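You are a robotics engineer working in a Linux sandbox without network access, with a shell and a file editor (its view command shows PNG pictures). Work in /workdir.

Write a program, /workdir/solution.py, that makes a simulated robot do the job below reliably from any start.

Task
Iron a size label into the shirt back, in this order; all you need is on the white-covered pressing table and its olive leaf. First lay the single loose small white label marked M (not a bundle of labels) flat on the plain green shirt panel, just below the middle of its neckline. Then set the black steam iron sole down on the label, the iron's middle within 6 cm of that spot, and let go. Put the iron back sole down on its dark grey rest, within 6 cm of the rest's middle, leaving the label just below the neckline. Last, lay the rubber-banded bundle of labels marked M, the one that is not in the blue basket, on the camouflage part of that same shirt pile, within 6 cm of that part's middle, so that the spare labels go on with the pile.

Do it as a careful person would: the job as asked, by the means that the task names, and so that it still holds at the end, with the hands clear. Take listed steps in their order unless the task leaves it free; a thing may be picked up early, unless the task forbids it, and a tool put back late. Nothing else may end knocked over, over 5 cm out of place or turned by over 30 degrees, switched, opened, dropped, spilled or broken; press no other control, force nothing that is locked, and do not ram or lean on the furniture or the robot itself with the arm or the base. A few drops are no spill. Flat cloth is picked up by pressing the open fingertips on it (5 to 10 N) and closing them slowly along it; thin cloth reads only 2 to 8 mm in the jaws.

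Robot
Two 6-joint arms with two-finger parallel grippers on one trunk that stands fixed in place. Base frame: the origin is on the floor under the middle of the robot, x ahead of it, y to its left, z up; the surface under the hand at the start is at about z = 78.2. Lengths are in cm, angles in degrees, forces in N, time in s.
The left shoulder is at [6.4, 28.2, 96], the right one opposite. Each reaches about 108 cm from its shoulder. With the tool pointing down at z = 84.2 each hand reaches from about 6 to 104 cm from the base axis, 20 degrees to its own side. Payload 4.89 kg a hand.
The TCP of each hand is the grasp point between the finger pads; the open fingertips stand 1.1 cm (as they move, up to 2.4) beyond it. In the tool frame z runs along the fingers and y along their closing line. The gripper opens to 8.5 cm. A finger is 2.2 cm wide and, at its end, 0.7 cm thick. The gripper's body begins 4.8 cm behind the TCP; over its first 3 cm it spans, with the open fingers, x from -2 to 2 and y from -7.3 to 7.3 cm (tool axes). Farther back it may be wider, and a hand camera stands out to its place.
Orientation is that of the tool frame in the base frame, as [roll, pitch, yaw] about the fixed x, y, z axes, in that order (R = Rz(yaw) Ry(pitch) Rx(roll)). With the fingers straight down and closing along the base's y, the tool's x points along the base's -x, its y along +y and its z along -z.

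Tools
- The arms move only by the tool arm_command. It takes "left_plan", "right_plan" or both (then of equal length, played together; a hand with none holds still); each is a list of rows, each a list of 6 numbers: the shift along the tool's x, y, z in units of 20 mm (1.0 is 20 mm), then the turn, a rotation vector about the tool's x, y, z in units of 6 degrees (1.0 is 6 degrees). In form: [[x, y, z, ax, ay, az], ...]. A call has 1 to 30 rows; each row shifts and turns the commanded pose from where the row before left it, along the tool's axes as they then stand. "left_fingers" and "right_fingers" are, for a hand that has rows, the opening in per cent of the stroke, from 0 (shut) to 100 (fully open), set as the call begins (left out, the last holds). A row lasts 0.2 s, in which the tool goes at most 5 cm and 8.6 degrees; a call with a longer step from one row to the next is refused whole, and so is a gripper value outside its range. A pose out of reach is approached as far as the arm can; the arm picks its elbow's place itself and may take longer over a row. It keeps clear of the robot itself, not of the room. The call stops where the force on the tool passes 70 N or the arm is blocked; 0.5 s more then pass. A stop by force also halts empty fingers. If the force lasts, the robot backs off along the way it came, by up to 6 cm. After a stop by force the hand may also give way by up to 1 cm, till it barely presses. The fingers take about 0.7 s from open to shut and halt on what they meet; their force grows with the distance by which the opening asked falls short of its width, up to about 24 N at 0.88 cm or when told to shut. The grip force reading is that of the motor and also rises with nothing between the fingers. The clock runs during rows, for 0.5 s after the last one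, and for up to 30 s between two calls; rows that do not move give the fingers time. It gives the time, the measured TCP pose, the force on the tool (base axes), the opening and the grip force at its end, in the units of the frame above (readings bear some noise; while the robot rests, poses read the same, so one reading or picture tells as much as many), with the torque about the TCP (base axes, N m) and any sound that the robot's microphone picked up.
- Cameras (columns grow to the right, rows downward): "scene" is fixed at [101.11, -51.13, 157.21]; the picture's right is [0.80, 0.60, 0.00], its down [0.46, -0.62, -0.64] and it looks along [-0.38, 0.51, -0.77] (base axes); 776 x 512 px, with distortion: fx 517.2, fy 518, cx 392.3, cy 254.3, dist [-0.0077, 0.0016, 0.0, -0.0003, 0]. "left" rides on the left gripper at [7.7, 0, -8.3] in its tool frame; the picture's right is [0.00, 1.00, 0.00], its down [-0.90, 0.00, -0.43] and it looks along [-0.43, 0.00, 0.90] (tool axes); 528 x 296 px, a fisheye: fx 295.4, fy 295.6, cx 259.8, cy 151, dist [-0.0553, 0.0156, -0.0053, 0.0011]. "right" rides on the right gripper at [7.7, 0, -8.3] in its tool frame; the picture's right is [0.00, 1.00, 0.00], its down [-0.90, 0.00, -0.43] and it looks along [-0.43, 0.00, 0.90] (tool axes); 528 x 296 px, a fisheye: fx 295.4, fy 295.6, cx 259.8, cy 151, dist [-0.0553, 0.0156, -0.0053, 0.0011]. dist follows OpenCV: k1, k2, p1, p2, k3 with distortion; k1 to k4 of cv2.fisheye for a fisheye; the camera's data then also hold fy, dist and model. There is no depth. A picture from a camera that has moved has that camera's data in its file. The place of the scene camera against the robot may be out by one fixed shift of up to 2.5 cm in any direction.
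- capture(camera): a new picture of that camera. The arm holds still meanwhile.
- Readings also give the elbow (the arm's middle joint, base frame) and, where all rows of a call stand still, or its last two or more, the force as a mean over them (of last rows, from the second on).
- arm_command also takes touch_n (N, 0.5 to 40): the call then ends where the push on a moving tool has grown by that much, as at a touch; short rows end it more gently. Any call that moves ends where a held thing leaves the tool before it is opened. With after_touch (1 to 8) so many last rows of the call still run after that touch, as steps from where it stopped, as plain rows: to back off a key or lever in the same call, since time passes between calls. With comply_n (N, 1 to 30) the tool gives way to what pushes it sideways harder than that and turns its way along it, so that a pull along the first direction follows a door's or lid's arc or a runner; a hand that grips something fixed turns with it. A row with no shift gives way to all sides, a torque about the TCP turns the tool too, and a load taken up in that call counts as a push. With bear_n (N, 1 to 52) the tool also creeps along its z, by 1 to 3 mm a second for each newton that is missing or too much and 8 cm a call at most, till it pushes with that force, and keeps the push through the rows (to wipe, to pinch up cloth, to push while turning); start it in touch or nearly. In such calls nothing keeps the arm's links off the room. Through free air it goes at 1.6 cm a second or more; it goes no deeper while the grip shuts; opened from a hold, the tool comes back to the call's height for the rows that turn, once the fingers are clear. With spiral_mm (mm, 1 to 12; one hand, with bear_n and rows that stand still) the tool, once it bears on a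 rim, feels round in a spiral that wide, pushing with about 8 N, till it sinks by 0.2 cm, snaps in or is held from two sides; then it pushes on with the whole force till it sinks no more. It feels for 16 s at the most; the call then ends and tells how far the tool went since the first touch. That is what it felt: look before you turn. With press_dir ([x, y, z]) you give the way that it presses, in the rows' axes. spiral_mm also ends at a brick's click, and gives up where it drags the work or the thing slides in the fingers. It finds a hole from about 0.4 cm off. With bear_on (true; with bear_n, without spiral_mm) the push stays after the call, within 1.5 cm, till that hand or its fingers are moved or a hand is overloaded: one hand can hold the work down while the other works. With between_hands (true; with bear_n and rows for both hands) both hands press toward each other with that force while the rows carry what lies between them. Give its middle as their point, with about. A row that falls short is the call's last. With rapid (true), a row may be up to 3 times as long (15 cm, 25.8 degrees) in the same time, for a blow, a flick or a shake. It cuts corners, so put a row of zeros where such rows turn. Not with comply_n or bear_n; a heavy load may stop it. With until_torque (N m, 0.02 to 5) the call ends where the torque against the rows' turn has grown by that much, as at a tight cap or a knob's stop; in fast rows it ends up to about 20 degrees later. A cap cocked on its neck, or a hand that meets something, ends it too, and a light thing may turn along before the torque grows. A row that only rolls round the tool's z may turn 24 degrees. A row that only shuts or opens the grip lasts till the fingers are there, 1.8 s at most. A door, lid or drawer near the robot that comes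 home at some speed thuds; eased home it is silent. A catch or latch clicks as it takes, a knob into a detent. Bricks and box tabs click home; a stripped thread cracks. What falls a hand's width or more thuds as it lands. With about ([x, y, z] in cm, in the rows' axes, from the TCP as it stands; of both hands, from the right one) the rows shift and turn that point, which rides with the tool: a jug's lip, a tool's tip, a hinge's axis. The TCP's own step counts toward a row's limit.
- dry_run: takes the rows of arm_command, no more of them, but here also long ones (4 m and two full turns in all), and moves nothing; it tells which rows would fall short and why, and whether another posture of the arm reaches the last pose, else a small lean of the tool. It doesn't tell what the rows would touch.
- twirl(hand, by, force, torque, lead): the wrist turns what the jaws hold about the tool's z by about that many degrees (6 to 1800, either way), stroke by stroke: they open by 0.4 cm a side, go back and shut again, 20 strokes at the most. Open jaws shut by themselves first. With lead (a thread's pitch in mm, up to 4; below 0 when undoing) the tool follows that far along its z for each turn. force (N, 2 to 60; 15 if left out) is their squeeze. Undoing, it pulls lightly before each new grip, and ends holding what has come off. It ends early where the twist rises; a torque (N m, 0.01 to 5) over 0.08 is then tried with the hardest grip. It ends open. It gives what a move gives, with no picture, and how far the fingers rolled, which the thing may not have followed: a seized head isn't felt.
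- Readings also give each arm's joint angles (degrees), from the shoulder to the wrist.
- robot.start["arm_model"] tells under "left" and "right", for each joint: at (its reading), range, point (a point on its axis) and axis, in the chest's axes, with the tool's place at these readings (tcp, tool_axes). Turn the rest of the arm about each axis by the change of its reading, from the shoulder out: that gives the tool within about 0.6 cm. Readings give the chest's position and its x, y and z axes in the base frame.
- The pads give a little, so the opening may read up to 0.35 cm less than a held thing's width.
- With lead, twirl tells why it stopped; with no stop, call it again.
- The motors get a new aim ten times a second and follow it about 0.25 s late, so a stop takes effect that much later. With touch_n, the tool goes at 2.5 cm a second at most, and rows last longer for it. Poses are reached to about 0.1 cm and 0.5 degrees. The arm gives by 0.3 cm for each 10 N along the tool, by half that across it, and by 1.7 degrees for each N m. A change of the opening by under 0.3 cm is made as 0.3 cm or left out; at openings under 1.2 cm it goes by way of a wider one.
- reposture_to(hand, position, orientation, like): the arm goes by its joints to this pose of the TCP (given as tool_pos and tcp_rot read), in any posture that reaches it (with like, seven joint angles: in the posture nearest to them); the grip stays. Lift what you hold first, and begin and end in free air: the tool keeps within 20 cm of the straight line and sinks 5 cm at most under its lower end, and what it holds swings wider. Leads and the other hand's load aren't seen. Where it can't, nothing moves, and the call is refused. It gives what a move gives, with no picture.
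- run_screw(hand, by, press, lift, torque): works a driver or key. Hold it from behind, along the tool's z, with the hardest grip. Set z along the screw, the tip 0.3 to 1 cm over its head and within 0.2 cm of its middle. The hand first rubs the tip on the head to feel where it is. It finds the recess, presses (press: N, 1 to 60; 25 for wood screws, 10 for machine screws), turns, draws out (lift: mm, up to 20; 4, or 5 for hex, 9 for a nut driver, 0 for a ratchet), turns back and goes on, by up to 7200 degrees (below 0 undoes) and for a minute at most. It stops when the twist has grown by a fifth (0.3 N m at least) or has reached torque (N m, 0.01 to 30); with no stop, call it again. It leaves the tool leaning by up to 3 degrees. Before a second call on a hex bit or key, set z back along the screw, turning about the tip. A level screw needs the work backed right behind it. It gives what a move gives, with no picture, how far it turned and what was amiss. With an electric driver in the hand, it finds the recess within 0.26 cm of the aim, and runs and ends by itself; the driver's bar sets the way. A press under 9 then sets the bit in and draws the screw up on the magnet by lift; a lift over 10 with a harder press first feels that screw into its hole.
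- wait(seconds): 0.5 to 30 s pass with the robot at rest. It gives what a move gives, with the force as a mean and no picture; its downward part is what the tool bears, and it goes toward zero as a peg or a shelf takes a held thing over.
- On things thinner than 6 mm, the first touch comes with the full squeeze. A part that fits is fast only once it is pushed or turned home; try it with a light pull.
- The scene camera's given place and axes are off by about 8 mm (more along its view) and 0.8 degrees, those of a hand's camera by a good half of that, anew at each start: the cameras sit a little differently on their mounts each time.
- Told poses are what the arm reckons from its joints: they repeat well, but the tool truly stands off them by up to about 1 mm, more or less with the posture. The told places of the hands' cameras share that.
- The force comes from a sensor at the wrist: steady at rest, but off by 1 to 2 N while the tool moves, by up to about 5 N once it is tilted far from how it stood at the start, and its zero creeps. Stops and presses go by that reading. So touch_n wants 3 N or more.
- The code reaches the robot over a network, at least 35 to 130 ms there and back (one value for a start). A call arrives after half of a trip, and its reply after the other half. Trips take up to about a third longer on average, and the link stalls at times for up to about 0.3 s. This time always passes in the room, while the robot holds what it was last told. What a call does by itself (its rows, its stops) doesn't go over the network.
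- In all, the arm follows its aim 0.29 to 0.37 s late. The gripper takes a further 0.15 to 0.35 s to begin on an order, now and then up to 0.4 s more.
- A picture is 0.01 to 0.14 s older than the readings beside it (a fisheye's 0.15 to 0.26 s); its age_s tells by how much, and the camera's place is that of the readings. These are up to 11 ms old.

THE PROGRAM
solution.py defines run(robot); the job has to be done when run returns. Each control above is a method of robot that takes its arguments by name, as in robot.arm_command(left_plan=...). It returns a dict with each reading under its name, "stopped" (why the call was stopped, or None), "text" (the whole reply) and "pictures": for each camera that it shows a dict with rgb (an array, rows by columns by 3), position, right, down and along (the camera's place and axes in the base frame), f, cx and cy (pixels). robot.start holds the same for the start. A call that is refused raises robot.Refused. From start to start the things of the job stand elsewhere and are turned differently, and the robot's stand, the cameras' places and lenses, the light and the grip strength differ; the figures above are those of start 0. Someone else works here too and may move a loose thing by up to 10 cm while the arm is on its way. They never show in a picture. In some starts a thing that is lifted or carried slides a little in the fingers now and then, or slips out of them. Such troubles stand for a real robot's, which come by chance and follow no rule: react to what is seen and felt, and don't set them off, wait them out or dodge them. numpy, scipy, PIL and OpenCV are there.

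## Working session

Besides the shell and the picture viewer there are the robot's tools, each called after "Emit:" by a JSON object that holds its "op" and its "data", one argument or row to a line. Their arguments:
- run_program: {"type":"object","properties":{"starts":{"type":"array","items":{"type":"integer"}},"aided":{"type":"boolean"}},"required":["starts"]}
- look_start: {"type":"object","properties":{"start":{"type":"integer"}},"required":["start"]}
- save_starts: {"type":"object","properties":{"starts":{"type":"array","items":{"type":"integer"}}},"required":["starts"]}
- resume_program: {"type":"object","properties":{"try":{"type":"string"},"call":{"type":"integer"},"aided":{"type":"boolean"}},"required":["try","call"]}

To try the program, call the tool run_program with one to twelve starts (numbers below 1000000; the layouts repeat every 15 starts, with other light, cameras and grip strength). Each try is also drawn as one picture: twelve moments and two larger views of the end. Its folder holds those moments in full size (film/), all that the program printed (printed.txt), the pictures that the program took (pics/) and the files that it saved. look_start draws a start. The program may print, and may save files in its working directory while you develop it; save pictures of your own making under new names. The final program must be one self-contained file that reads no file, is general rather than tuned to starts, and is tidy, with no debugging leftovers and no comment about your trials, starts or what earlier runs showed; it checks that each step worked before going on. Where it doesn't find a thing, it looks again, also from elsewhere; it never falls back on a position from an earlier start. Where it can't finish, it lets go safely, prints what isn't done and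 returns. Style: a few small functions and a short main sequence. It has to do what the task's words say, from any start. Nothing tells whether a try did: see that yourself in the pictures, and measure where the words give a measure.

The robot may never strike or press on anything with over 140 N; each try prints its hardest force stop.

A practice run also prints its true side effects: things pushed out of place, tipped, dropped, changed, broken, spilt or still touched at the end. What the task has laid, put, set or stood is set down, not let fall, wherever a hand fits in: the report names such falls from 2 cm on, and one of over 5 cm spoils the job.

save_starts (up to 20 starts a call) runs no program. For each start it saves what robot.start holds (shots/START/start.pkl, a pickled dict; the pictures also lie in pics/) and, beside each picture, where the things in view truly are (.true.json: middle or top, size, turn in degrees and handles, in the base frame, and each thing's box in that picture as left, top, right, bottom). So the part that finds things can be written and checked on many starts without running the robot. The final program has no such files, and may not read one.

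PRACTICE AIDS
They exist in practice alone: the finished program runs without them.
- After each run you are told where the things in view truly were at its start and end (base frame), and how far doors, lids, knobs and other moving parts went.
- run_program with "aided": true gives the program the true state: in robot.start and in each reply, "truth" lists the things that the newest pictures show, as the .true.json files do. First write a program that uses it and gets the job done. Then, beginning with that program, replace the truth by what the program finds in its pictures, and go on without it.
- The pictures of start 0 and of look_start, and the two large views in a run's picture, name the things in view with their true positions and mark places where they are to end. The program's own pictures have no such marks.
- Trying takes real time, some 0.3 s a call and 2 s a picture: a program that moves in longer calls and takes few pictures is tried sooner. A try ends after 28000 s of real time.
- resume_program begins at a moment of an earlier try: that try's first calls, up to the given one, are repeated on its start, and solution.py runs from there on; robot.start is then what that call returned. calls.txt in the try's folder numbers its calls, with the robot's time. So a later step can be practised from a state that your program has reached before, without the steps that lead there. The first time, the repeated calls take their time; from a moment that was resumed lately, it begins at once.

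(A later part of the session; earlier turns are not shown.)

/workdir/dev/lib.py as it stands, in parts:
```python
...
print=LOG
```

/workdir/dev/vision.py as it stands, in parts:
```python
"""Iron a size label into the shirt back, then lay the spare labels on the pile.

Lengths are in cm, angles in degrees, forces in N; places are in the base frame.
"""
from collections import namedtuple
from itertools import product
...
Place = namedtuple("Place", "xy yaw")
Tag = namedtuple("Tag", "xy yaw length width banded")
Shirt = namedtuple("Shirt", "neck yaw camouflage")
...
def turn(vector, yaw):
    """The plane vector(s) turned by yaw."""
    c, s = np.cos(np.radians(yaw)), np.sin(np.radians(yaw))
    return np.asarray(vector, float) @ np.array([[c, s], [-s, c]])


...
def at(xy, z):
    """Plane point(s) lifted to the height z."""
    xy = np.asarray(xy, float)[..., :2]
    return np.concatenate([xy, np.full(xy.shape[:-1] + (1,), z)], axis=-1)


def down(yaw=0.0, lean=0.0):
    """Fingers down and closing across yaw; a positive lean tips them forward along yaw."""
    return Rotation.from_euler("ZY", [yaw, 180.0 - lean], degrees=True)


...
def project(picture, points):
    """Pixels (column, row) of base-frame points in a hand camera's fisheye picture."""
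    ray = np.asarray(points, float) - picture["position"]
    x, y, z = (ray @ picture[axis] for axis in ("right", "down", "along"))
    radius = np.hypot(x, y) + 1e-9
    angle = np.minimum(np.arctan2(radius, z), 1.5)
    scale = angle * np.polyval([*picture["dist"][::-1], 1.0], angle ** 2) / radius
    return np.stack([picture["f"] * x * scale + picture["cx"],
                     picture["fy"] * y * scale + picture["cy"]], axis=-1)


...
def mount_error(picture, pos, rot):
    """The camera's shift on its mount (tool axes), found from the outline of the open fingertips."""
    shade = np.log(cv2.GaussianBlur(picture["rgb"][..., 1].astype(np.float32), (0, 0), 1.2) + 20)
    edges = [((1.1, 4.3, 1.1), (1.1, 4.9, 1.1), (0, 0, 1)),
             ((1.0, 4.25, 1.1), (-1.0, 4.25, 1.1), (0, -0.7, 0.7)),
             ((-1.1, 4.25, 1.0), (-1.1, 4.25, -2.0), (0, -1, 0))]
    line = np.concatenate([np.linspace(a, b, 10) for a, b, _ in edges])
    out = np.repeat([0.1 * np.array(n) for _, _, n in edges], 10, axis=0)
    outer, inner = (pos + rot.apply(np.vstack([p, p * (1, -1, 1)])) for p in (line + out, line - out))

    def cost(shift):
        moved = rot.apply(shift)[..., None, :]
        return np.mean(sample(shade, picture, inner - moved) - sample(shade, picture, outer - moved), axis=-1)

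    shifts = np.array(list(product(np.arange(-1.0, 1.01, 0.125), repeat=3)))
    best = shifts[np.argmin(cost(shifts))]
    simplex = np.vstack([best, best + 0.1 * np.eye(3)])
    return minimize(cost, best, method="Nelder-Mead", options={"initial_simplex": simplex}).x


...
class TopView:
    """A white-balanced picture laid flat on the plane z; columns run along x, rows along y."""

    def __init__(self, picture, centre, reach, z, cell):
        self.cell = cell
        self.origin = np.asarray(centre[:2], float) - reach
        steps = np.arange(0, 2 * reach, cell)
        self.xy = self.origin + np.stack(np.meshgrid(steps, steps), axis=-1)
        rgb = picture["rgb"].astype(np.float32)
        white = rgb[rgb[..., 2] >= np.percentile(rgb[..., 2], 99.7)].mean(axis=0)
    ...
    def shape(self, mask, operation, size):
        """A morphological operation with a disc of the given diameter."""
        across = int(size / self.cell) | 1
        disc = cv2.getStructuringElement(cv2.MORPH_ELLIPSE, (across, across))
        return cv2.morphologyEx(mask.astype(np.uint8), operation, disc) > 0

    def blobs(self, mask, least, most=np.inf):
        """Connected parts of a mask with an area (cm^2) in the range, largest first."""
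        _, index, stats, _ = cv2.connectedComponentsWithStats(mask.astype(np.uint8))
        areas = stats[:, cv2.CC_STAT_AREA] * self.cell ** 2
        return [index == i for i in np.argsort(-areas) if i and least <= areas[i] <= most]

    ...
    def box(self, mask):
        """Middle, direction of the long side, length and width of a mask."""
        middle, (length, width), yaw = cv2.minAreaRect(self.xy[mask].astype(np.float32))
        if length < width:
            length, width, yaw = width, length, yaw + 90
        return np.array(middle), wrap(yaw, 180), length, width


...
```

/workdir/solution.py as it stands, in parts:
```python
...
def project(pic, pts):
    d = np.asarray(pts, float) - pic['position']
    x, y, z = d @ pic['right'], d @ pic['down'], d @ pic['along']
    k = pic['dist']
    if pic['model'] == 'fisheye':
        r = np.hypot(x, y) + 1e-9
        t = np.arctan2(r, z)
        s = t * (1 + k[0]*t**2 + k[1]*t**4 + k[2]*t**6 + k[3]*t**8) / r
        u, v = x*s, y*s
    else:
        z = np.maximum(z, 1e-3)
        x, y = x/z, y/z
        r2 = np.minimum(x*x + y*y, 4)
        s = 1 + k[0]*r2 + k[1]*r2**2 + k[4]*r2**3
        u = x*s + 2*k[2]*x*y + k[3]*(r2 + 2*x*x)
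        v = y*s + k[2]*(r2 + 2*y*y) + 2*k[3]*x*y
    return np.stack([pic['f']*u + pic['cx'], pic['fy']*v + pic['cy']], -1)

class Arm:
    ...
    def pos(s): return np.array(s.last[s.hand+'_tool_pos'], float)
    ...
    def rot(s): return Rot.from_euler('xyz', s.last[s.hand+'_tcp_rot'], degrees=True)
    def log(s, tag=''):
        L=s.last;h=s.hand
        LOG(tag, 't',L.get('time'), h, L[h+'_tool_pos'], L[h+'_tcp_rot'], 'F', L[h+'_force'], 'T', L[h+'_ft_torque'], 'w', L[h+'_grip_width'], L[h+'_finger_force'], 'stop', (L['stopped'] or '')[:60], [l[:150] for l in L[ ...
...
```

```bash
cd /workdir; grep -h "reach" runs/007_start4/log.txt | cut -c1-700 | head; cat runs/007_start4/calls.txt | head -20; ls runs/007_start4 runs/007_start4/pics | head -60 | tr '\n' ' '; python - <<'E'
import json
zs=set()
for i in range(40):
    for c in('scene','left','right'):
        for t in json.load(open(f'shots/{i}/pics/000_{c}.true.json'))['things']:
            if t['name'] in('size label','iron rest'): zs.add((t['name'],t['centre'][2]))
print(zs)
E
cut -c1-260 runs/007_start4/log.txt | head -14
```

```text
{'stopped': None, 'text': 'right hand would fall short: row 2 (row 2: joint 3 at its end (1 is at the shoulder); short by 29.1 cm and 0.0 degrees; no clear posture reaches the last pose from here)', 'right hand would fall short': 'row 2 (row 2: joint 3 at its end (1 is at the shoulder); short by 29.1 cm and 0.0 degrees; no clear posture reaches the last pose from here)', 'pictures': {}}
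{'stopped': None, 'text': 'every row is in reach', 'every row is in reach': '', 'pictures': {}}
1 2.5 s arm_command
2 3.6 s arm_command
3 5.4 s arm_command
4 6.7 s arm_command
5 13.2 s arm_command
6 15.1 s arm_command
7 18.1 s arm_command
8 19.2 s arm_command
9 21.1 s arm_command
10 22.4 s arm_command
11 24.7 s arm_command
12 24.8 s capture
13 26.5 s arm_command
14 26.6 s capture
15 29.8 s arm_command
16 32.4 s arm_command
17 33.7 s arm_command
18 35.0 s arm_command
19 35.2 s capture
20 36.1 s arm_command
runs/007_start4: a6.pkl a7.pkl a80.pkl a81.pkl a82.pkl a9.pkl b0.pkl b0h.pkl b1.pkl b1h.pkl b2.pkl b2h.pkl b3.pkl b3h.pkl b4.pkl b4h.pkl b5.pkl b5h.pkl b6.pkl b6h.pkl b7.pkl b7h.pkl b8.pkl b8h.pkl c.pkl calls.txt film film.png log.txt pics printed.txt solution.py  runs/007_start4/pics: 000_left.json 000_left.png 000_right.json 000_right.png 000_scene.json 000_scene.png 016_left.json 016_left.png 018_left.json 018_left.png 025_left.json 025_left.png 031_left.json 031_left.png 037_left.json 037_left.png 040_left.json 040_left.png 049_scene.json 049_scene.png 050_right.json 050_right.png 053_scene.json 053_scene.png 054_right.json {('size label', 78.0), ('iron rest', 78.6)}
 t 2.5 left [42.95, 15.04, 86.0] [-180.0, 0.1, -137.7] F [0.5, -0.4, 0.1] T [0.08, 0.08, 0.0] w 3.68 0.0 stop  []
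 t 3.6 left [43.04, 15.04, 81.24] [-180.0, 0.0, -137.8] F [-0.3, -0.2, 0.6] T [0.06, -0.05, 0.01] w 3.65 0.1 stop  []
 t 5.4 left [43.06, 15.01, 80.34] [-180.0, 0.0, -137.8] F [0.4, -0.4, 1.3] T [0.09, 0.0, -0.01] w 3.68 0.1 stop stopped in row 6 (left hand): the force on the tool changed  []
 t 6.7 left [43.07, 14.99, 80.33] [-180.0, 0.1, -137.8] F [0.0, 2.2, 8.6] T [0.15, 0.03, -0.02] w 3.68 1.2 stop  []
 t 13.2 left [42.94, 15.02, 80.49] [179.9, -0.2, -137.8] F [-0.3, 0.3, 0.6] T [-0.01, -0.02, -0.01] w 0.16 3.6 stop  []
 t 15.1 left [43.0, 14.94, 85.77] [180.0, -0.1, -137.8] F [0.6, -0.2, -0.2] T [0.05, 0.05, 0.01] w 0.16 2.7 stop  []
 t 18.1 left [85.14, 26.26, 86.33] [180.0, 0.1, 179.9] F [-0.1, 0.4, -0.1] T [-0.02, -0.07, 0.01] w 0.16 2.7 stop  []
 t 19.2 left [84.93, 26.23, 81.76] [180.0, 0.2, 180.0] F [0.1, -0.4, 0.3] T [0.08, 0.0, 0.0] w 0.16 2.7 stop  []
 t 21.1 left [84.98, 26.35, 80.65] [179.9, 0.2, 180.0] F [0.1, -0.1, 1.3] T [0.02, 0.0, -0.02] w 0.16 3.4 stop stopped in row 6 (left hand): the force on the tool changed  []
 t 22.4 left [84.98, 26.35, 80.64] [179.9, 0.3, 180.0] F [-0.3, -0.1, 4.4] T [0.04, 0.07, -0.02] w 0.16 2.8 stop  []
 t 24.7 left [84.99, 26.36, 80.51] [179.9, 0.3, 180.0] F [-0.1, 0.1, 4.5] T [0.02, 0.03, 0.02] w 3.55 0.2 stop  []
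## a6 c [85.0, 26.3, 78.3] top 78.9 len 5.7 wid 2.8 cz [78.2 78.2 78.2 78.2] open 1.0
 t 26.5 left [85.06, 26.28, 84.96] [180.0, -0.4, -180.0] F [0.4, -0.5, -0.2] T [0.07, 0.02, 0.01] w 3.55 0.0 stop  []
## a7 c [85.0, 26.2, 78.6] top 79.2 len 5.2 wid 2.8 cz [78.6 78.6 78.6 78.6] open 1.0
```

```bash
cd /workdir; cat > dev/main.py <<'E'
"""Iron a size label into the shirt back, then lay the spare labels on the pile.

Lengths are in cm, angles in degrees, forces in N; places are in the base frame.
Things are found with the hand cameras, and looked at again before each grasp and after each step.
"""
from collections import namedtuple
from itertools import product

import cv2
import numpy as np
from scipy.ndimage import map_coordinates
from scipy.optimize import minimize
from scipy.spatial.transform import Rotation

TABLE = 78.0            # heights: the pressing table and its leaf,
PILE = 78.2             # the shirt pile,
REST = 79.1             # the iron's rest
STROKE = 8.5            # the gripper's full opening
TIP = 2.4               # nearly shut fingertips stand this far beyond the TCP
TRIES = 6

LABEL_LENGTH = 5.8
PINCH = 3.6             # opening at which both fingertips stand on the label
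BELOW_NECK = 4.5        # the label's middle, from the neckline
BUNDLE_WIDTH = 3.0
BUNDLE_HEIGHT = 1.6
HANDLE_WIDTH = 3.2
HANDLE_HEIGHT = 12.6    # the handle's axis over the sole
BALANCE = (-1.3, 0.0)   # the point of the handle at which the iron hangs level
IRON_MIDDLE = (2.7, -1.6)   # from the handle's middle, ahead and to the left

# Looks from above: light (1) and dark (-1) boxes, as back, front, right and left edges about the middle.
REST_PATTERN = [(-1, -12.4, -11.0, -6.0, 6.0), (-1, 11.0, 12.4, -6.0, 6.0),       # its rim
                (-1, -11.0, 11.0, -7.2, -5.8), (-1, -11.0, 11.0, 5.8, 7.2),
                (1, -13.8, -12.4, -6.0, 6.0), (1, 12.4, 13.8, -6.0, 6.0),         # the paper round it
                (1, -11.0, 11.0, -8.6, -7.2), (1, -11.0, 11.0, 7.2, 8.6)]
HANDLE_PATTERN = [(1, -10.2, -9.4, -0.8, 0.5), (-1, -10.8, -5.6, -2.2, 2.2),      # sticker, heel
                  (-1, -5.0, 5.0, -1.4, 1.6), (-1, 5.3, 8.2, -1.4, 1.6),          # grip, nose
                  (1, 8.6, 9.6, -1.4, 1.6), (1, 7.2, 8.4, -2.6, -1.6), (1, 7.2, 8.4, 1.8, 2.8)]

# Places over which a hand hovers to search; together they cover the leaf and the table.
LEAF_VIEWS = [(45, 15), (45, -15), (45, 45), (35, -28), (35, 2), (66, 30), (66, 8)]
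SHIRT_VIEWS = [(64, 21), (68, 11), (62, 31), (72, 24), (56, 14), (66, 42)]
IRON_VIEWS = [(78, -18), (84, -8), (84, -28), (70, -10), (78, 5), (76, 22)]

Place = namedtuple("Place", "xy yaw z")
Tag = namedtuple("Tag", "xy yaw length width banded")
Shirt = namedtuple("Shirt", "spot yaw camouflage")


class Unfinished(Exception):
    """A step cannot be done."""


# ---------------------------------------------------------------- geometry

def turn(vector, yaw):
    """The plane vector(s) turned by yaw."""
    c, s = np.cos(np.radians(yaw)), np.sin(np.radians(yaw))
    return np.asarray(vector, float) @ np.array([[c, s], [-s, c]])


def heading(vector):
    return float(np.degrees(np.arctan2(vector[1], vector[0])))


def wrap(angle, period=360.0):
    return (angle + period / 2) % period - period / 2


def gap(a, b):
    return float(np.hypot(a[0] - b[0], a[1] - b[1]))


def at(xy, z):
    """Plane point(s) lifted to the height z."""
    xy = np.asarray(xy, float)[..., :2]
    return np.concatenate([xy, np.full(xy.shape[:-1] + (1,), z)], axis=-1)


def down(yaw=0.0, lean=0.0):
    """Fingers down and closing across yaw; a positive lean tips them forward along yaw."""
    return Rotation.from_euler("ZY", [yaw, 180.0 - lean], degrees=True)


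def rows_between(pos, rot, to_pos, to_rot, step, swing=8.0):
    """Rows that lead straight from one pose to another, by at most step and swing each."""
    shift, twist = to_pos - pos, (rot.inv() * to_rot).as_rotvec(degrees=True)
    count = int(np.ceil(max(np.linalg.norm(shift) / step, np.linalg.norm(twist) / swing, 1)))
    frames = rot * Rotation.from_rotvec(np.outer(np.arange(count) / count, twist), degrees=True)
    return [[*map(float, row / 2), *map(float, twist / count / 6)] for row in frames.inv().apply(shift / count)]


# ---------------------------------------------------------------- pictures

def project(picture, points):
    """Pixels (column, row) of base-frame points in a hand camera's fisheye picture."""
    ray = np.asarray(points, float) - picture["position"]
    x, y, z = (ray @ picture[axis] for axis in ("right", "down", "along"))
    radius = np.hypot(x, y) + 1e-9
    angle = np.minimum(np.arctan2(radius, z), 1.5)
    scale = angle * np.polyval([*picture["dist"][::-1], 1.0], angle ** 2) / radius
    return np.stack([picture["f"] * x * scale + picture["cx"],
                     picture["fy"] * y * scale + picture["cy"]], axis=-1)


def sample(image, picture, points):
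    pixels = project(picture, points)
    return map_coordinates(image, [pixels[..., 1], pixels[..., 0]], order=1, mode="nearest")


def mount_error(picture, pos, rot):
    """The camera's shift on its mount (tool axes), found from the outline of the open fingertips."""
    shade = np.log(cv2.GaussianBlur(picture["rgb"][..., 1].astype(np.float32), (0, 0), 1.2) + 20)
    edges = [((1.1, 4.3, 1.1), (1.1, 4.9, 1.1), (0, 0, 1)),
             ((1.0, 4.25, 1.1), (-1.0, 4.25, 1.1), (0, -0.7, 0.7)),
             ((-1.1, 4.25, 1.0), (-1.1, 4.25, -2.0), (0, -1, 0))]
    line = np.concatenate([np.linspace(a, b, 10) for a, b, _ in edges])
    out = np.repeat([0.1 * np.array(n) for _, _, n in edges], 10, axis=0)
    outer, inner = (pos + rot.apply(np.vstack([p, p * (1, -1, 1)])) for p in (line + out, line - out))

    def cost(shift):
        moved = rot.apply(shift)[..., None, :]
        return np.mean(sample(shade, picture, inner - moved) - sample(shade, picture, outer - moved), axis=-1)

    shifts = np.array(list(product(np.arange(-1.0, 1.01, 0.125), repeat=3)))
    best = shifts[np.argmin(cost(shifts))]
    simplex = np.vstack([best, best + 0.1 * np.eye(3)])
    return minimize(cost, best, method="Nelder-Mead", options={"initial_simplex": simplex}).x


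def free_pixels(picture, pos, rot):
    """Mask of the pixels that the hand's own open fingers do not cover."""
    free = np.ones(picture["rgb"].shape[:2], np.uint8)
    for side in (1, -1):
        pad = product((-1.3, 1.3), (side * 4.05, side * 5.6), (-4.5, 1.3))
        corners = np.array([*pad, (1.3, side * 8.5, -2.0), (-1.3, side * 8.5, -4.5)])
        cv2.fillConvexPoly(free, cv2.convexHull(project(picture, pos + rot.apply(corners)).astype(np.int32)), 0)
    return free


class TopView:
    """A white-balanced picture laid flat on the plane z; columns run along x, rows along y."""

    def __init__(self, picture, centre, reach, z, cell):
        self.cell = cell
        steps = cell * np.arange(-int(reach / cell), int(reach / cell) + 1)
        self.xy = np.asarray(centre[:2], float) + np.stack(np.meshgrid(steps, steps), axis=-1)
        rgb = picture["rgb"].astype(np.float32)
        white = rgb[rgb[..., 2] >= np.percentile(rgb[..., 2], 99.7)].mean(axis=0)
        pixels = project(picture, at(self.xy, z)).astype(np.float32)
        self.seen = cv2.remap(picture["free"], pixels, None, cv2.INTER_NEAREST) > 0
        flat = cv2.remap(rgb / white, pixels, None, cv2.INTER_LINEAR, borderMode=cv2.BORDER_REPLICATE)
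        self.red, self.green, self.blue = cv2.split(flat)
        soft = cv2.GaussianBlur(flat, (0, 0), 1.5)
        self.cloth = self.seen & (soft[..., 2] < 0.8 * soft[..., 1])

    def shape(self, mask, operation, size):
        """A morphological operation with a disc of the given diameter."""
        across = int(size / self.cell) | 1
        disc = cv2.getStructuringElement(cv2.MORPH_ELLIPSE, (across, across))
        return cv2.morphologyEx(mask.astype(np.uint8), operation, disc) > 0

    def blobs(self, mask, least, most=np.inf):
        """Connected parts of a mask with an area (cm^2) in the range, largest first."""
        _, index, stats, _ = cv2.connectedComponentsWithStats(mask.astype(np.uint8))
        areas = stats[:, cv2.CC_STAT_AREA] * self.cell ** 2
        return [index == i for i in np.argsort(-areas) if i and least <= areas[i] <= most]

    def ring(self, blob, near, far):
        return self.shape(blob, cv2.MORPH_DILATE, 2 * far) & ~self.shape(blob, cv2.MORPH_DILATE, 2 * near)

    def box(self, mask):
        """Middle, direction of the long side, length and width of a mask."""
        middle, (length, width), yaw = cv2.minAreaRect(self.xy[mask].astype(np.float32))
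        if length < width:
            length, width, yaw = width, length, yaw + 90
        return np.array(middle), wrap(yaw, 180), length, width


# ---------------------------------------------------------------- things in a picture

def tags_in(picture, centre, reach, banded):
    """Loose labels or banded bundles (small white oblongs on cloth), nearest to centre first."""
    view = TopView(picture, centre, reach, TABLE + (BUNDLE_HEIGHT if banded else 0.1), 0.08 if reach < 20 else 0.2)
    white = view.seen & (view.blue > 0.42) & (view.blue > 0.83 * view.green)
    pale = view.shape(white, cv2.MORPH_CLOSE, 1.0)
    small = pale & ~view.shape(view.shape(pale, cv2.MORPH_OPEN, 5.0), cv2.MORPH_DILATE, 0.6)
    tags = []
    for blob in view.blobs(view.shape(small, cv2.MORPH_OPEN, 1.2), 4.0, 32.0):
        if view.cloth[view.ring(blob, 0.5, 1.5)].mean() < 0.5 or not view.seen[view.ring(blob, 0.1, 0.4)].all():
            continue
        xy, yaw, length, width = view.box(white & view.shape(blob, cv2.MORPH_DILATE, 0.6))
        if length < 8.5 and width < 5.0:
            tags.append(Tag(xy, yaw, length, width, has_band(view, xy, yaw)))
    return sorted((tag for tag in tags if tag.banded == banded), key=lambda tag: gap(tag.xy, centre))


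def has_band(view, xy, yaw):
    """Whether an orange stripe, the rubber band, runs across a tag's middle."""
    local = turn(view.xy - xy, -yaw)
    warmth = (view.red - view.blue) / (view.red + view.blue + 0.2)
    stripes = [warmth[(abs(local[..., 0] - u) < 0.15) & (abs(local[..., 1]) < 0.9)].mean()
               for u in np.arange(-1.3, 1.31, 0.1)]
    return bool(max(stripes) - np.percentile(stripes, 30) > 0.04)


def shirt_in(picture, centre):
    """The label's spot below the neckline, the way the neck opens, and the camouflage part's middle."""
    view = TopView(picture, centre, 55.0, PILE, 0.25)
    hue = cv2.GaussianBlur((view.red - view.green) / (view.red + view.green + 0.1), (0, 0), 1.5)
    dappled = cv2.blur(abs(hue - cv2.blur(hue, (25, 25))) * view.seen, (17, 17)) > 0.007
    patterned = view.blobs(view.shape(view.shape(dappled, cv2.MORPH_CLOSE, 3.0), cv2.MORPH_OPEN, 7.0), 600, 1600)
    plain = view.blobs(view.shape(view.cloth & (view.green > 0.45), cv2.MORPH_OPEN, 2.0), 300)
    if not patterned or not plain:
        return None
    camouflage = view.xy[patterned[0]].mean(axis=0)
    outlines, _ = cv2.findContours(plain[0].astype(np.uint8), cv2.RETR_EXTERNAL, cv2.CHAIN_APPROX_NONE)
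    hull = cv2.fillConvexPoly(np.zeros(hue.shape, np.uint8), cv2.convexHull(np.vstack(outlines)), 1) > 0
    bare = view.seen & ~view.cloth & (view.blue > 0.5)
    for notch in view.blobs(view.shape(hull & ~plain[0], cv2.MORPH_OPEN, 1.0), 20.0, 110.0):
        xy, yaw, length, depth = view.box(notch)
        away = heading(xy - camouflage)
        yaw = away + wrap(yaw + 90 - away, 180)
        if 10 < length < 22 and 2.5 < depth < 8 and abs(yaw - away) < 25 and bare[notch].mean() > 0.7:
            return Shirt(xy - turn((depth / 2 + BELOW_NECK, 0), yaw), yaw, camouflage)
    return None


def pattern_in(picture, near, height, pattern):
    """The place at which all boxes of a pattern fit the plane that lies height over near."""
    place = near._replace(yaw=0.0)
    for cell, span, turns in ((0.2, 22.0, np.arange(-180, 180, 2.0)), (0.08, 0.8, np.arange(-3, 3.1, 0.5))):
        view = TopView(picture, place.xy, span + 16.0, near.z + height, cell)
        lightness = np.where(view.seen, np.clip((view.green - 0.5) * 6, -1, 1), 0).astype(np.float32)
        score, yaw, shift = max(fit_pattern(lightness, cell, span, pattern, yaw) for yaw in place.yaw + turns)
        place = Place(place.xy + turn(shift, yaw), wrap(yaw), near.z)
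    return place if score > 0.58 else None


def fit_pattern(lightness, cell, span, pattern, yaw):
    """Score, yaw and shift (along the pattern's axes) of its best fit about the middle of a top view."""
    middle, steps = len(lightness) // 2, int(span / cell)
    spin = cv2.getRotationMatrix2D((middle, middle), yaw, 1.0)
    sums = cv2.integral(cv2.warpAffine(lightness, spin, lightness.shape))
    fits = []
    for sign, *box in pattern:
        back, front, right, left = (int(round(edge / cell + 0.5)) + middle - steps for edge in box)
        a, b, c, d = (sums[v:v + 2 * steps + 1, u:u + 2 * steps + 1] for v in (right, left) for u in (back, front))
        fits.append(sign * (a - b - c + d) / ((front - back) * (left - right)))
    score = (np.mean(fits, axis=0) + np.min(fits, axis=0)) / 2
    row, column = np.unravel_index(score.argmax(), score.shape)
    return score.max(), yaw, ((column - steps) * cell, (row - steps) * cell)


# ---------------------------------------------------------------- the hands

class Hand:
    """One arm with its gripper and camera; it sends its partner aside before it looks at anything."""

    def __init__(self, robot, side):
        self.robot, self.side = robot, side
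        self.aside = np.array([48.0, 53.0 if side == "left" else -53.0, 110.0])
        self.partner = self.mount = None
        self.note(robot.start)

    def note(self, reply):
        self.pos = np.array(reply[f"{self.side}_tool_pos"], float)
        self.rot = Rotation.from_euler("xyz", reply[f"{self.side}_tcp_rot"], degrees=True)
        self.load = -float(reply[f"{self.side}_force"][2])
        self.opening = float(reply[f"{self.side}_grip_width"])
        self.stopped = reply.get("stopped")

    def play(self, rows, opening=None, **options):
        if opening is not None:
            options[f"{self.side}_fingers"] = 100 * opening / STROKE
        self.note(self.robot.arm_command(**{f"{self.side}_plan": rows}, **options))

    def stay(self, rows, **options):
        self.play([[0.0] * 6] * rows, **options)

    def move(self, pos, rot=None, step=4.0, **options):
        """Go straight to a pose; tells whether the hand got there."""
        rows = rows_between(self.pos, self.rot, pos, self.rot if rot is None else rot, step)
        for first in range(0, len(rows), 30):
            self.play(rows[first:first + 30], **options)
            if self.stopped:
                return False
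        return np.linalg.norm(self.pos - pos) < 1.2

    def rise(self, by, **options):
        return self.move(self.pos + (0, 0, by), **options)

    def touch(self, z, force):
        """Sink gently till something pushes back, at most to the height z."""
        self.move(at(self.pos, z), step=0.3, touch_n=force)

    def reaches(self, *poses):
        path = [(self.pos, self.rot), *poses]
        rows = [rows_between(*a, *b, step=np.inf, swing=np.inf)[0] for a, b in zip(path, path[1:])]
        return "every row is in reach" in self.robot.dry_run(**{f"{self.side}_plan": rows})["text"]

    def park(self):
        if np.linalg.norm(self.pos - self.aside) > 3.0:
            if self.pos[2] < 100.0:
                self.move(at(self.pos, 102.0))
            self.move(self.aside, down(), opening=STROKE)

    def look(self, pos, rot):
        """A picture from the given pose, with the camera's true place and the fingers' mask."""
        self.partner.park()
        if self.pos[2] < 98.0 and gap(self.pos, pos) > 15.0:
            self.move(at(self.pos, 100.0))
        self.move(pos, rot, opening=STROKE)
        self.stay(2)
        picture = dict(self.robot.capture(camera=self.side)["pictures"][self.side])
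        if self.mount is None:
            self.mount = mount_error(picture, self.pos, self.rot)
        picture["position"] = picture["position"] + self.rot.apply(self.mount)
        picture["free"] = free_pixels(picture, self.pos, self.rot)
        return picture


# ---------------------------------------------------------------- searching

def find_shirt(hand):
    for xy in SHIRT_VIEWS:
        shirt = shirt_in(hand.look(at(xy, TABLE + 38), down(0, -10)), xy)
        if shirt:
            return shirt
    raise Unfinished("the shirt's neckline is not in sight")


def grasp_yaw(tag):
    """The fingers close along a label and across a bundle."""
    return wrap(tag.yaw + (0 if tag.banded else 90), 180)


def inspect_tag(hand, xy, banded, yaw=0.0):
    """The label or bundle near xy, seen from right above it, or None."""
    tag = None
    for _ in range(3):
        tags = tags_in(hand.look(at(xy, TABLE + 11), down(yaw)), xy, 16.0, banded)
        if not tags:
            return None
        tag = tags[0]
        if gap(tag.xy, xy) < 2.0:
            break
        xy = tag.xy
    return tag


def find_tag(hand, banded, near=None):
    """The loose label or the banded bundle: first near where it should be, then all over the cloth."""
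    tag = None if near is None else inspect_tag(hand, near, banded)
    if tag:
        return tag
    for xy in sorted(LEAF_VIEWS, key=lambda xy: (xy[1] > 0) != (hand.side == "left")):
        scout = hand if (xy[1] > 0) == (hand.side == "left") else hand.partner
        for seen in tags_in(scout.look(at(xy, TABLE + 38), down(0, -20)), xy, 50.0, banded):
            if hand.reaches((at(seen.xy, TABLE + 11), down())):
                tag = inspect_tag(hand, seen.xy, banded, grasp_yaw(seen))
                if tag:
                    return tag
    raise Unfinished(f"the {'bundle' if banded else 'label'} is not in sight or not in reach")


def view_pattern(hand, near, height, pattern, backs):
    """Look for a pattern from above and behind near, from up to two of the distances in backs."""
    poses = [(at(near.xy - turn((back, 0), near.yaw), TABLE + 31), down(near.yaw, max(back - 4, 0)))
             for back in backs]
    for pose in [pose for pose in poses if hand.reaches(pose)][:2]:
        place = pattern_in(hand.look(*pose), near, height, pattern)
        if place:
            return place
    return None


def view_iron(hand, near):
    return view_pattern(hand, near, HANDLE_HEIGHT, HANDLE_PATTERN, (3, 8, 13, 17, 21))


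def find_iron(hand, near=None):
    """The middle of the iron's handle and the way its nose points."""
    for guess in ([near] if near else []) + [Place(np.array(xy, float), 0.0, REST) for xy in IRON_VIEWS]:
        iron = view_iron(hand, guess)
        if iron:
            return (gap(iron.xy, guess.xy) > 3.0 and view_iron(hand, iron)) or iron
    raise Unfinished("the iron is not in sight")


# ---------------------------------------------------------------- the label

def spread_label(hand):
    """Lower the pinched label till it touches, and open the fingers along it while they press."""
    hand.touch(TABLE + 1.0, 3)
    hand.stay(3, bear_n=5)
    hand.stay(5, opening=PINCH, bear_n=5)
    hand.rise(5.0, step=1.0)


def carry_label(hand, label, shirt):
    """Pinch the label up and spread it out on its spot; returns where the hand ended."""
    hand.move(at(label.xy, TABLE + TIP + 1.2), down(grasp_yaw(label)), opening=PINCH)
    hand.touch(TABLE + 0.5, 4)
    hand.stay(3, bear_n=7)
    hand.stay(5, opening=0, bear_n=7)
    if hand.rise(2.0, step=0.7) and hand.opening > 0.06:
        hand.move(at(shirt.spot, hand.pos[2]), down(wrap(shirt.yaw, 180)), step=3.0)
    if hand.opening > 0.06:
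        spread_label(hand)
    else:
        hand.rise(5.0)
    return hand.pos[:2]


def smooth_label(hand, label):
    """Press the fold out of the label with the fingertips: the middle, then both ends."""
    for along in (0.0, -1.7, 1.7):
        hand.move(at(label.xy + turn((along, 0), label.yaw), PILE + TIP + 2.0), down(label.yaw), opening=0.8)
        hand.touch(TABLE + 1.0, 6)
        hand.stay(3, bear_n=8)
        hand.rise(2.4, step=1.0)
    hand.rise(4.0)


def lies_flat(label):
    return label.length > LABEL_LENGTH - 0.6 and label.width > 2.4


def lay_label(hand, shirt, near=None):
    smoothed = False
    for _ in range(TRIES + 2):
        label = find_tag(hand, False, near)
        if gap(label.xy, shirt.spot) > 2.5:
            near, smoothed = carry_label(hand, label, shirt), False
        elif smoothed and lies_flat(label):
            return label
        else:
            smooth_label(hand, label)
            near, smoothed = label.xy, True
    raise Unfinished("the label does not lie flat below the neckline")


# ---------------------------------------------------------------- the iron

def holds(hand, width):
    return abs(hand.opening - width) < 0.55


def handle_place(middle, yaw, z):
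    """Where the handle is when the iron stands with its middle at the given point."""
    return Place(middle - turn(IRON_MIDDLE, yaw), yaw, z)


def grip_point(iron):
    return at(iron.xy + turn(BALANCE, iron.yaw), iron.z + HANDLE_HEIGHT - 0.6)


def least_lean(hand, *places):
    """The least forward lean of the hand with which it can hold the iron over all these places."""
    for lean in range(0, 31, 5):
        if hand.reaches(*((grip_point(p) + at(turn((1.0, 0), p.yaw), 4.0), down(p.yaw, lean)) for p in places)):
            return lean
    raise Unfinished("the iron cannot be carried that far")


def unload(hand, empty):
    """Lower the iron till its whole weight rests on what is under it."""
    hand.touch(hand.pos[2] - 6.0, 12)
    for _ in range(8):
        hand.stay(2)
        if hand.load - empty < 2.5:
            break
        hand.rise(-min(0.03 * (hand.load - empty) + 0.05, 0.5), step=0.3)


def carry_iron(hand, iron, target):
    """Carry the iron low by its handle, set it down at target and let go; returns where it was left."""
    lean = least_lean(hand, iron, target)
    start, end = grip_point(iron), grip_point(target)
    height = REST + HANDLE_HEIGHT + 2.0
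    hand.move(start + (0, 0, 8), down(iron.yaw, lean), opening=7.5)
    hand.stay(2)
    empty = hand.load
    if hand.move(start, step=1.5, touch_n=10):
        hand.stay(5, opening=0)
        if holds(hand, HANDLE_WIDTH) and hand.move(at(start, height), step=0.5) and hand.load - empty > 12:
            hand.move(at(end, height), down(target.yaw, lean), step=2.0)
        if holds(hand, HANDLE_WIDTH) and hand.load - empty > 6:
            unload(hand, empty)
    yaw = heading(hand.rot.apply((-1, 0, 0)))
    left = Place(hand.pos[:2] - turn(BALANCE, yaw), yaw, min(iron, target, key=lambda p: gap(p.xy, hand.pos)).z)
    hand.stay(5, opening=7.5)
    hand.rise(10.0)
    return left


def place_iron(hand, iron, target):
    """Bring the iron to target and see that it stands there; returns its place."""
    for _ in range(TRIES):
        iron = find_iron(hand, carry_iron(hand, iron, target))
        if gap(iron.xy, target.xy) < 2.2:
            return iron
    raise Unfinished("the iron does not stand where it should")


def find_rest(hand, home):
    """The iron's place on the empty rest, which it left from home."""
    middle = home._replace(xy=home.xy + turn(IRON_MIDDLE, home.yaw))
    rest = view_pattern(hand, middle._replace(yaw=0.0), 0.0, REST_PATTERN, (8, 13, 17, 21))
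    return handle_place(rest.xy, home.yaw + wrap(rest.yaw - home.yaw, 180), REST) if rest else home


# ---------------------------------------------------------------- the bundle

def carry_bundle(hand, bundle, goal):
    """Take the bundle by its sides and set it down at goal, keeping low over the cloth."""
    hand.move(at(bundle.xy, TABLE + TIP + 2.5), down(grasp_yaw(bundle)), opening=5.5)
    hand.touch(TABLE + 1.0, 4)
    if hand.pos[2] < TABLE + TIP + 0.7:
        hand.rise(0.7)
        hand.stay(4, opening=BUNDLE_WIDTH - 1.0)
        height = hand.pos[2] + 1.9
        for xy in (bundle.xy, (bundle.xy[0], goal[1]), goal):
            if not (holds(hand, BUNDLE_WIDTH) and hand.move(at(xy, height), step=3.0)):
                break
        if holds(hand, BUNDLE_WIDTH):
            hand.touch(TABLE + 1.0, 4)
        hand.stay(4, opening=5.5)
    hand.rise(6.0, step=2.0)
    return hand.pos[:2]


def lay_bundle(hand, goal):
    near = None
    for _ in range(TRIES):
        bundle = find_tag(hand, True, near)
        if gap(bundle.xy, goal) < 3.0:
            return
        near = carry_bundle(hand, bundle, goal)
    raise Unfinished("the bundle does not lie on the camouflage part")


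# ---------------------------------------------------------------- the job

def run(robot):
    left, right = Hand(robot, "left"), Hand(robot, "right")
    left.partner, right.partner = right, left
    steps = ["laying the label", "ironing it", "putting the iron back", "laying the bundle"]
    try:
        shirt = find_shirt(left)
        label = lay_label(left, shirt)
        steps.pop(0)

        home = find_iron(right)
        iron = place_iron(right, home, handle_place(label.xy, heading(label.xy - (6, -42)), PILE))
        steps.pop(0)

        target = find_rest(right, home)
        place_iron(right, find_iron(right, iron), target)
        shirt = find_shirt(left)
        label = find_tag(left, False, label.xy)
        if gap(label.xy, shirt.spot) > 4.0:
            raise Unfinished("the label has left its spot")
        steps.pop(0)

        lay_bundle(right, shirt.camouflage)
    except (Unfinished, robot.Refused) as problem:
        print(f"Not done: {', '.join(steps)} ({problem})")
    left.park()
    right.park()
E
cat > dev/hook.py <<'E'


# ---- development hooks
import pickle as _pk
def _log(*a):
    with open('log.txt','a') as f: f.write(' '.join(map(str,a))+'\n')
np.set_printoptions(precision=2,suppress=True)
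_n=[0]
def _wrapf(name):
    f=globals()[name]
    def g(*a,**k):
        r=f(*a,**k); _log('##',name,r); return r
    globals()[name]=g
for _name in 'tags_in shirt_in pattern_in least_lean mount_error carry_iron find_rest carry_label carry_bundle'.split(): _wrapf(_name)
_fit=fit_pattern; _best=[0]
def fit_pattern(l,cell,*a):
    r=_fit(l,cell,*a)
    if cell<.1: _best[0]=max(_best[0],r[0])
    return r
_pin=pattern_in
def pattern_in(*a):
    _best[0]=-1; r=_pin(*a); _log('## score %.2f'%_best[0]); return r
_play=Hand.play
def _p(s,rows,opening=None,**o):
    rb=s.robot
    class W:
        def arm_command(_,**k):
            s._r=rb.arm_command(**k); return s._r
    s.robot=W()
    try: _play(s,rows,opening,**o)
    finally: s.robot=rb
    L=s._r;h=s.side
    _log(L['time'],h[0],len(rows),opening,o,L[h+'_tool_pos'],L[h+'_tcp_rot'],'F',L[h+'_force'],'T',L[h+'_ft_torque'],'w',L[h+'_grip_width'],L[h+'_finger_force'],(L['stopped'] or '')[:110],[l[:150] for l in L['text'].split('\n') if l!=L['stopped'] and not l.startswith(('left_','right_','time','chest','left joints','right joints'))] or '')
Hand.play=_p
_look=Hand.look
def _l(s,pos,rot):
    p=_look(s,pos,rot); _n[0]+=1; _pk.dump({'pictures':{s.side:p}},open('v%02d.pkl'%_n[0],'wb')); _log('## look',_n[0]); return p
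Hand.look=_l
E
cat dev/main.py dev/hook.py > solution.py; python -c "import solution"
```

```text
(no output)
```

Emit:
{"op": "run_program", "data": {
  "starts": [8]
}}

```text
start 8: the program ran to its end; ended at 201 s after 157 calls; force stops 0; side effects: iron rest was pushed out of place; picture: runs/010_start8/film.png
truly, at the start (base frame, cm): size label middle [43.0, 5.0, 78.0], its own corners [[40.0, 6.2, 78.0], [43.9, 1.9, 78.0], [46.0, 3.8, 78.0], [42.1, 8.1, 78.0]], 100% lying open; panel neck area top [85.0, 16.3, 78.0], turned -90.0 degrees; steam iron middle [86.2, -26.0, 86.3], turned 17.0 degrees; pressing table top [101.0, 30.0, 78.0], turned -90.0 degrees; iron rest middle [86.6, -25.6, 78.6], turned -82.0 degrees; rubber-banded label bundle middle [35.3, -34.1, 78.8], turned 37.0 degrees; shirt back panel middle [72.7, 17.7, 78.0], its own corners [[52.9, 46.2, 78.0], [55.4, -12.3, 78.0], [90.4, -8.6, 78.0], [87.6, 46.3, 78.0]], 100% lying open; shirt back panel middle [72.3, 16.8, 78.2], its own corners [[53.4, 44.3, 78.2], [54.9, -11.2, 78.2], [89.6, -8.8, 78.2], [82.6, 36.3, 78.3]], 100% lying open; shirt back panel middle [72.9, 16.1, 78.1], its own corners [[54.2, 45.6, 78.1], [55.1, -14.2, 78.0], [90.5, -11.1, 78.0], [88.1, 44.2, 78.1]], 100% lying open; shirt back panel middle [64.0, 15.9, 78.3], its own corners [[54.4, 44.8, 78.3], [55.0, -12.5, 78.2], [58.8, -10.6, 78.4], [66.1, 32.0, 78.5]], 57% lying open; iron heat dial middle [83.7, -22.6, 87.1], turned to 180.0 degrees (shut 0.0, open 240.0); steam button middle [88.5, -19.6, 91.8], slid to -0.0 (shut 0.0, open 0.4); uncut label strip middle [61.6, -45.8, 75.0], its own corners [[31.5, -38.5, 75.0], [30.7, -44.3, 75.0], [91.7, -53.1, 75.0], [92.5, -47.3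, 75.0]], 100% lying open; looped cloth scrap middle [66.0, 58.7, 78.5]; eraser middle [102.5, 31.2, 78.6], turned -52.0 degrees; bundle ticket middle [66.6, 61.9, 78.0], its own corners [[63.1, 63.5, 78.0], [64.1, 59.0, 78.0], [70.1, 60.4, 78.0], [69.1, 64.9, 78.0]], 100% lying open
truly, at the end (base frame, cm): size label middle [84.9, 18.6, 78.3], its own corners [[83.6, 21.5, 78.3], [83.3, 15.8, 78.3], [86.1, 15.6, 78.3], [86.4, 21.4, 78.3]], 100% lying open; panel neck area top [85.0, 16.3, 78.0], turned -90.0 degrees; steam iron middle [85.5, -27.3, 85.1], turned 9.0 degrees; pressing table top [101.0, 30.0, 78.0], turned -90.0 degrees; iron rest middle [79.7, -58.0, 75.9], turned -35.0 degrees; rubber-banded label bundle middle [64.7, 13.7, 79.2], turned 39.0 degrees; looped cloth scrap middle [66.0, 58.7, 78.5]; uncut label strip middle [60.3, -54.5, 75.0], its own corners [[31.0, -44.4, 75.0], [29.7, -50.1, 75.0], [89.6, -64.5, 75.0], [90.9, -58.8, 75.0]], 100% lying open; bundle ticket middle [66.6, 61.9, 78.0], its own corners [[63.1, 63.5, 78.0], [64.1, 59.0, 78.0], [70.1, 60.4, 78.0], [69.1, 64.9, 78.0]], 100% lying open; iron cord middle [53.1, -73.2, 77.5]
truly, parts that move: iron heat dial turns from 0 (shut) to 240 (open) degrees: 180 at the start, 180 to 180 on the way, 180 at the end; steam button slides from 0 (shut) to 4 (open) mm: -0 at the start, -0 to -0 on the way, -0 at the end; binder clip handle turns from 0 (shut) to 36 (open) degrees: -0 at the start, -0 to -0 on the way, -0 at the end; lighter trigger slides from 0 (shut) to 5 (open) mm: -0 at the start, -0 to -0 on the way, -0 at the end
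```

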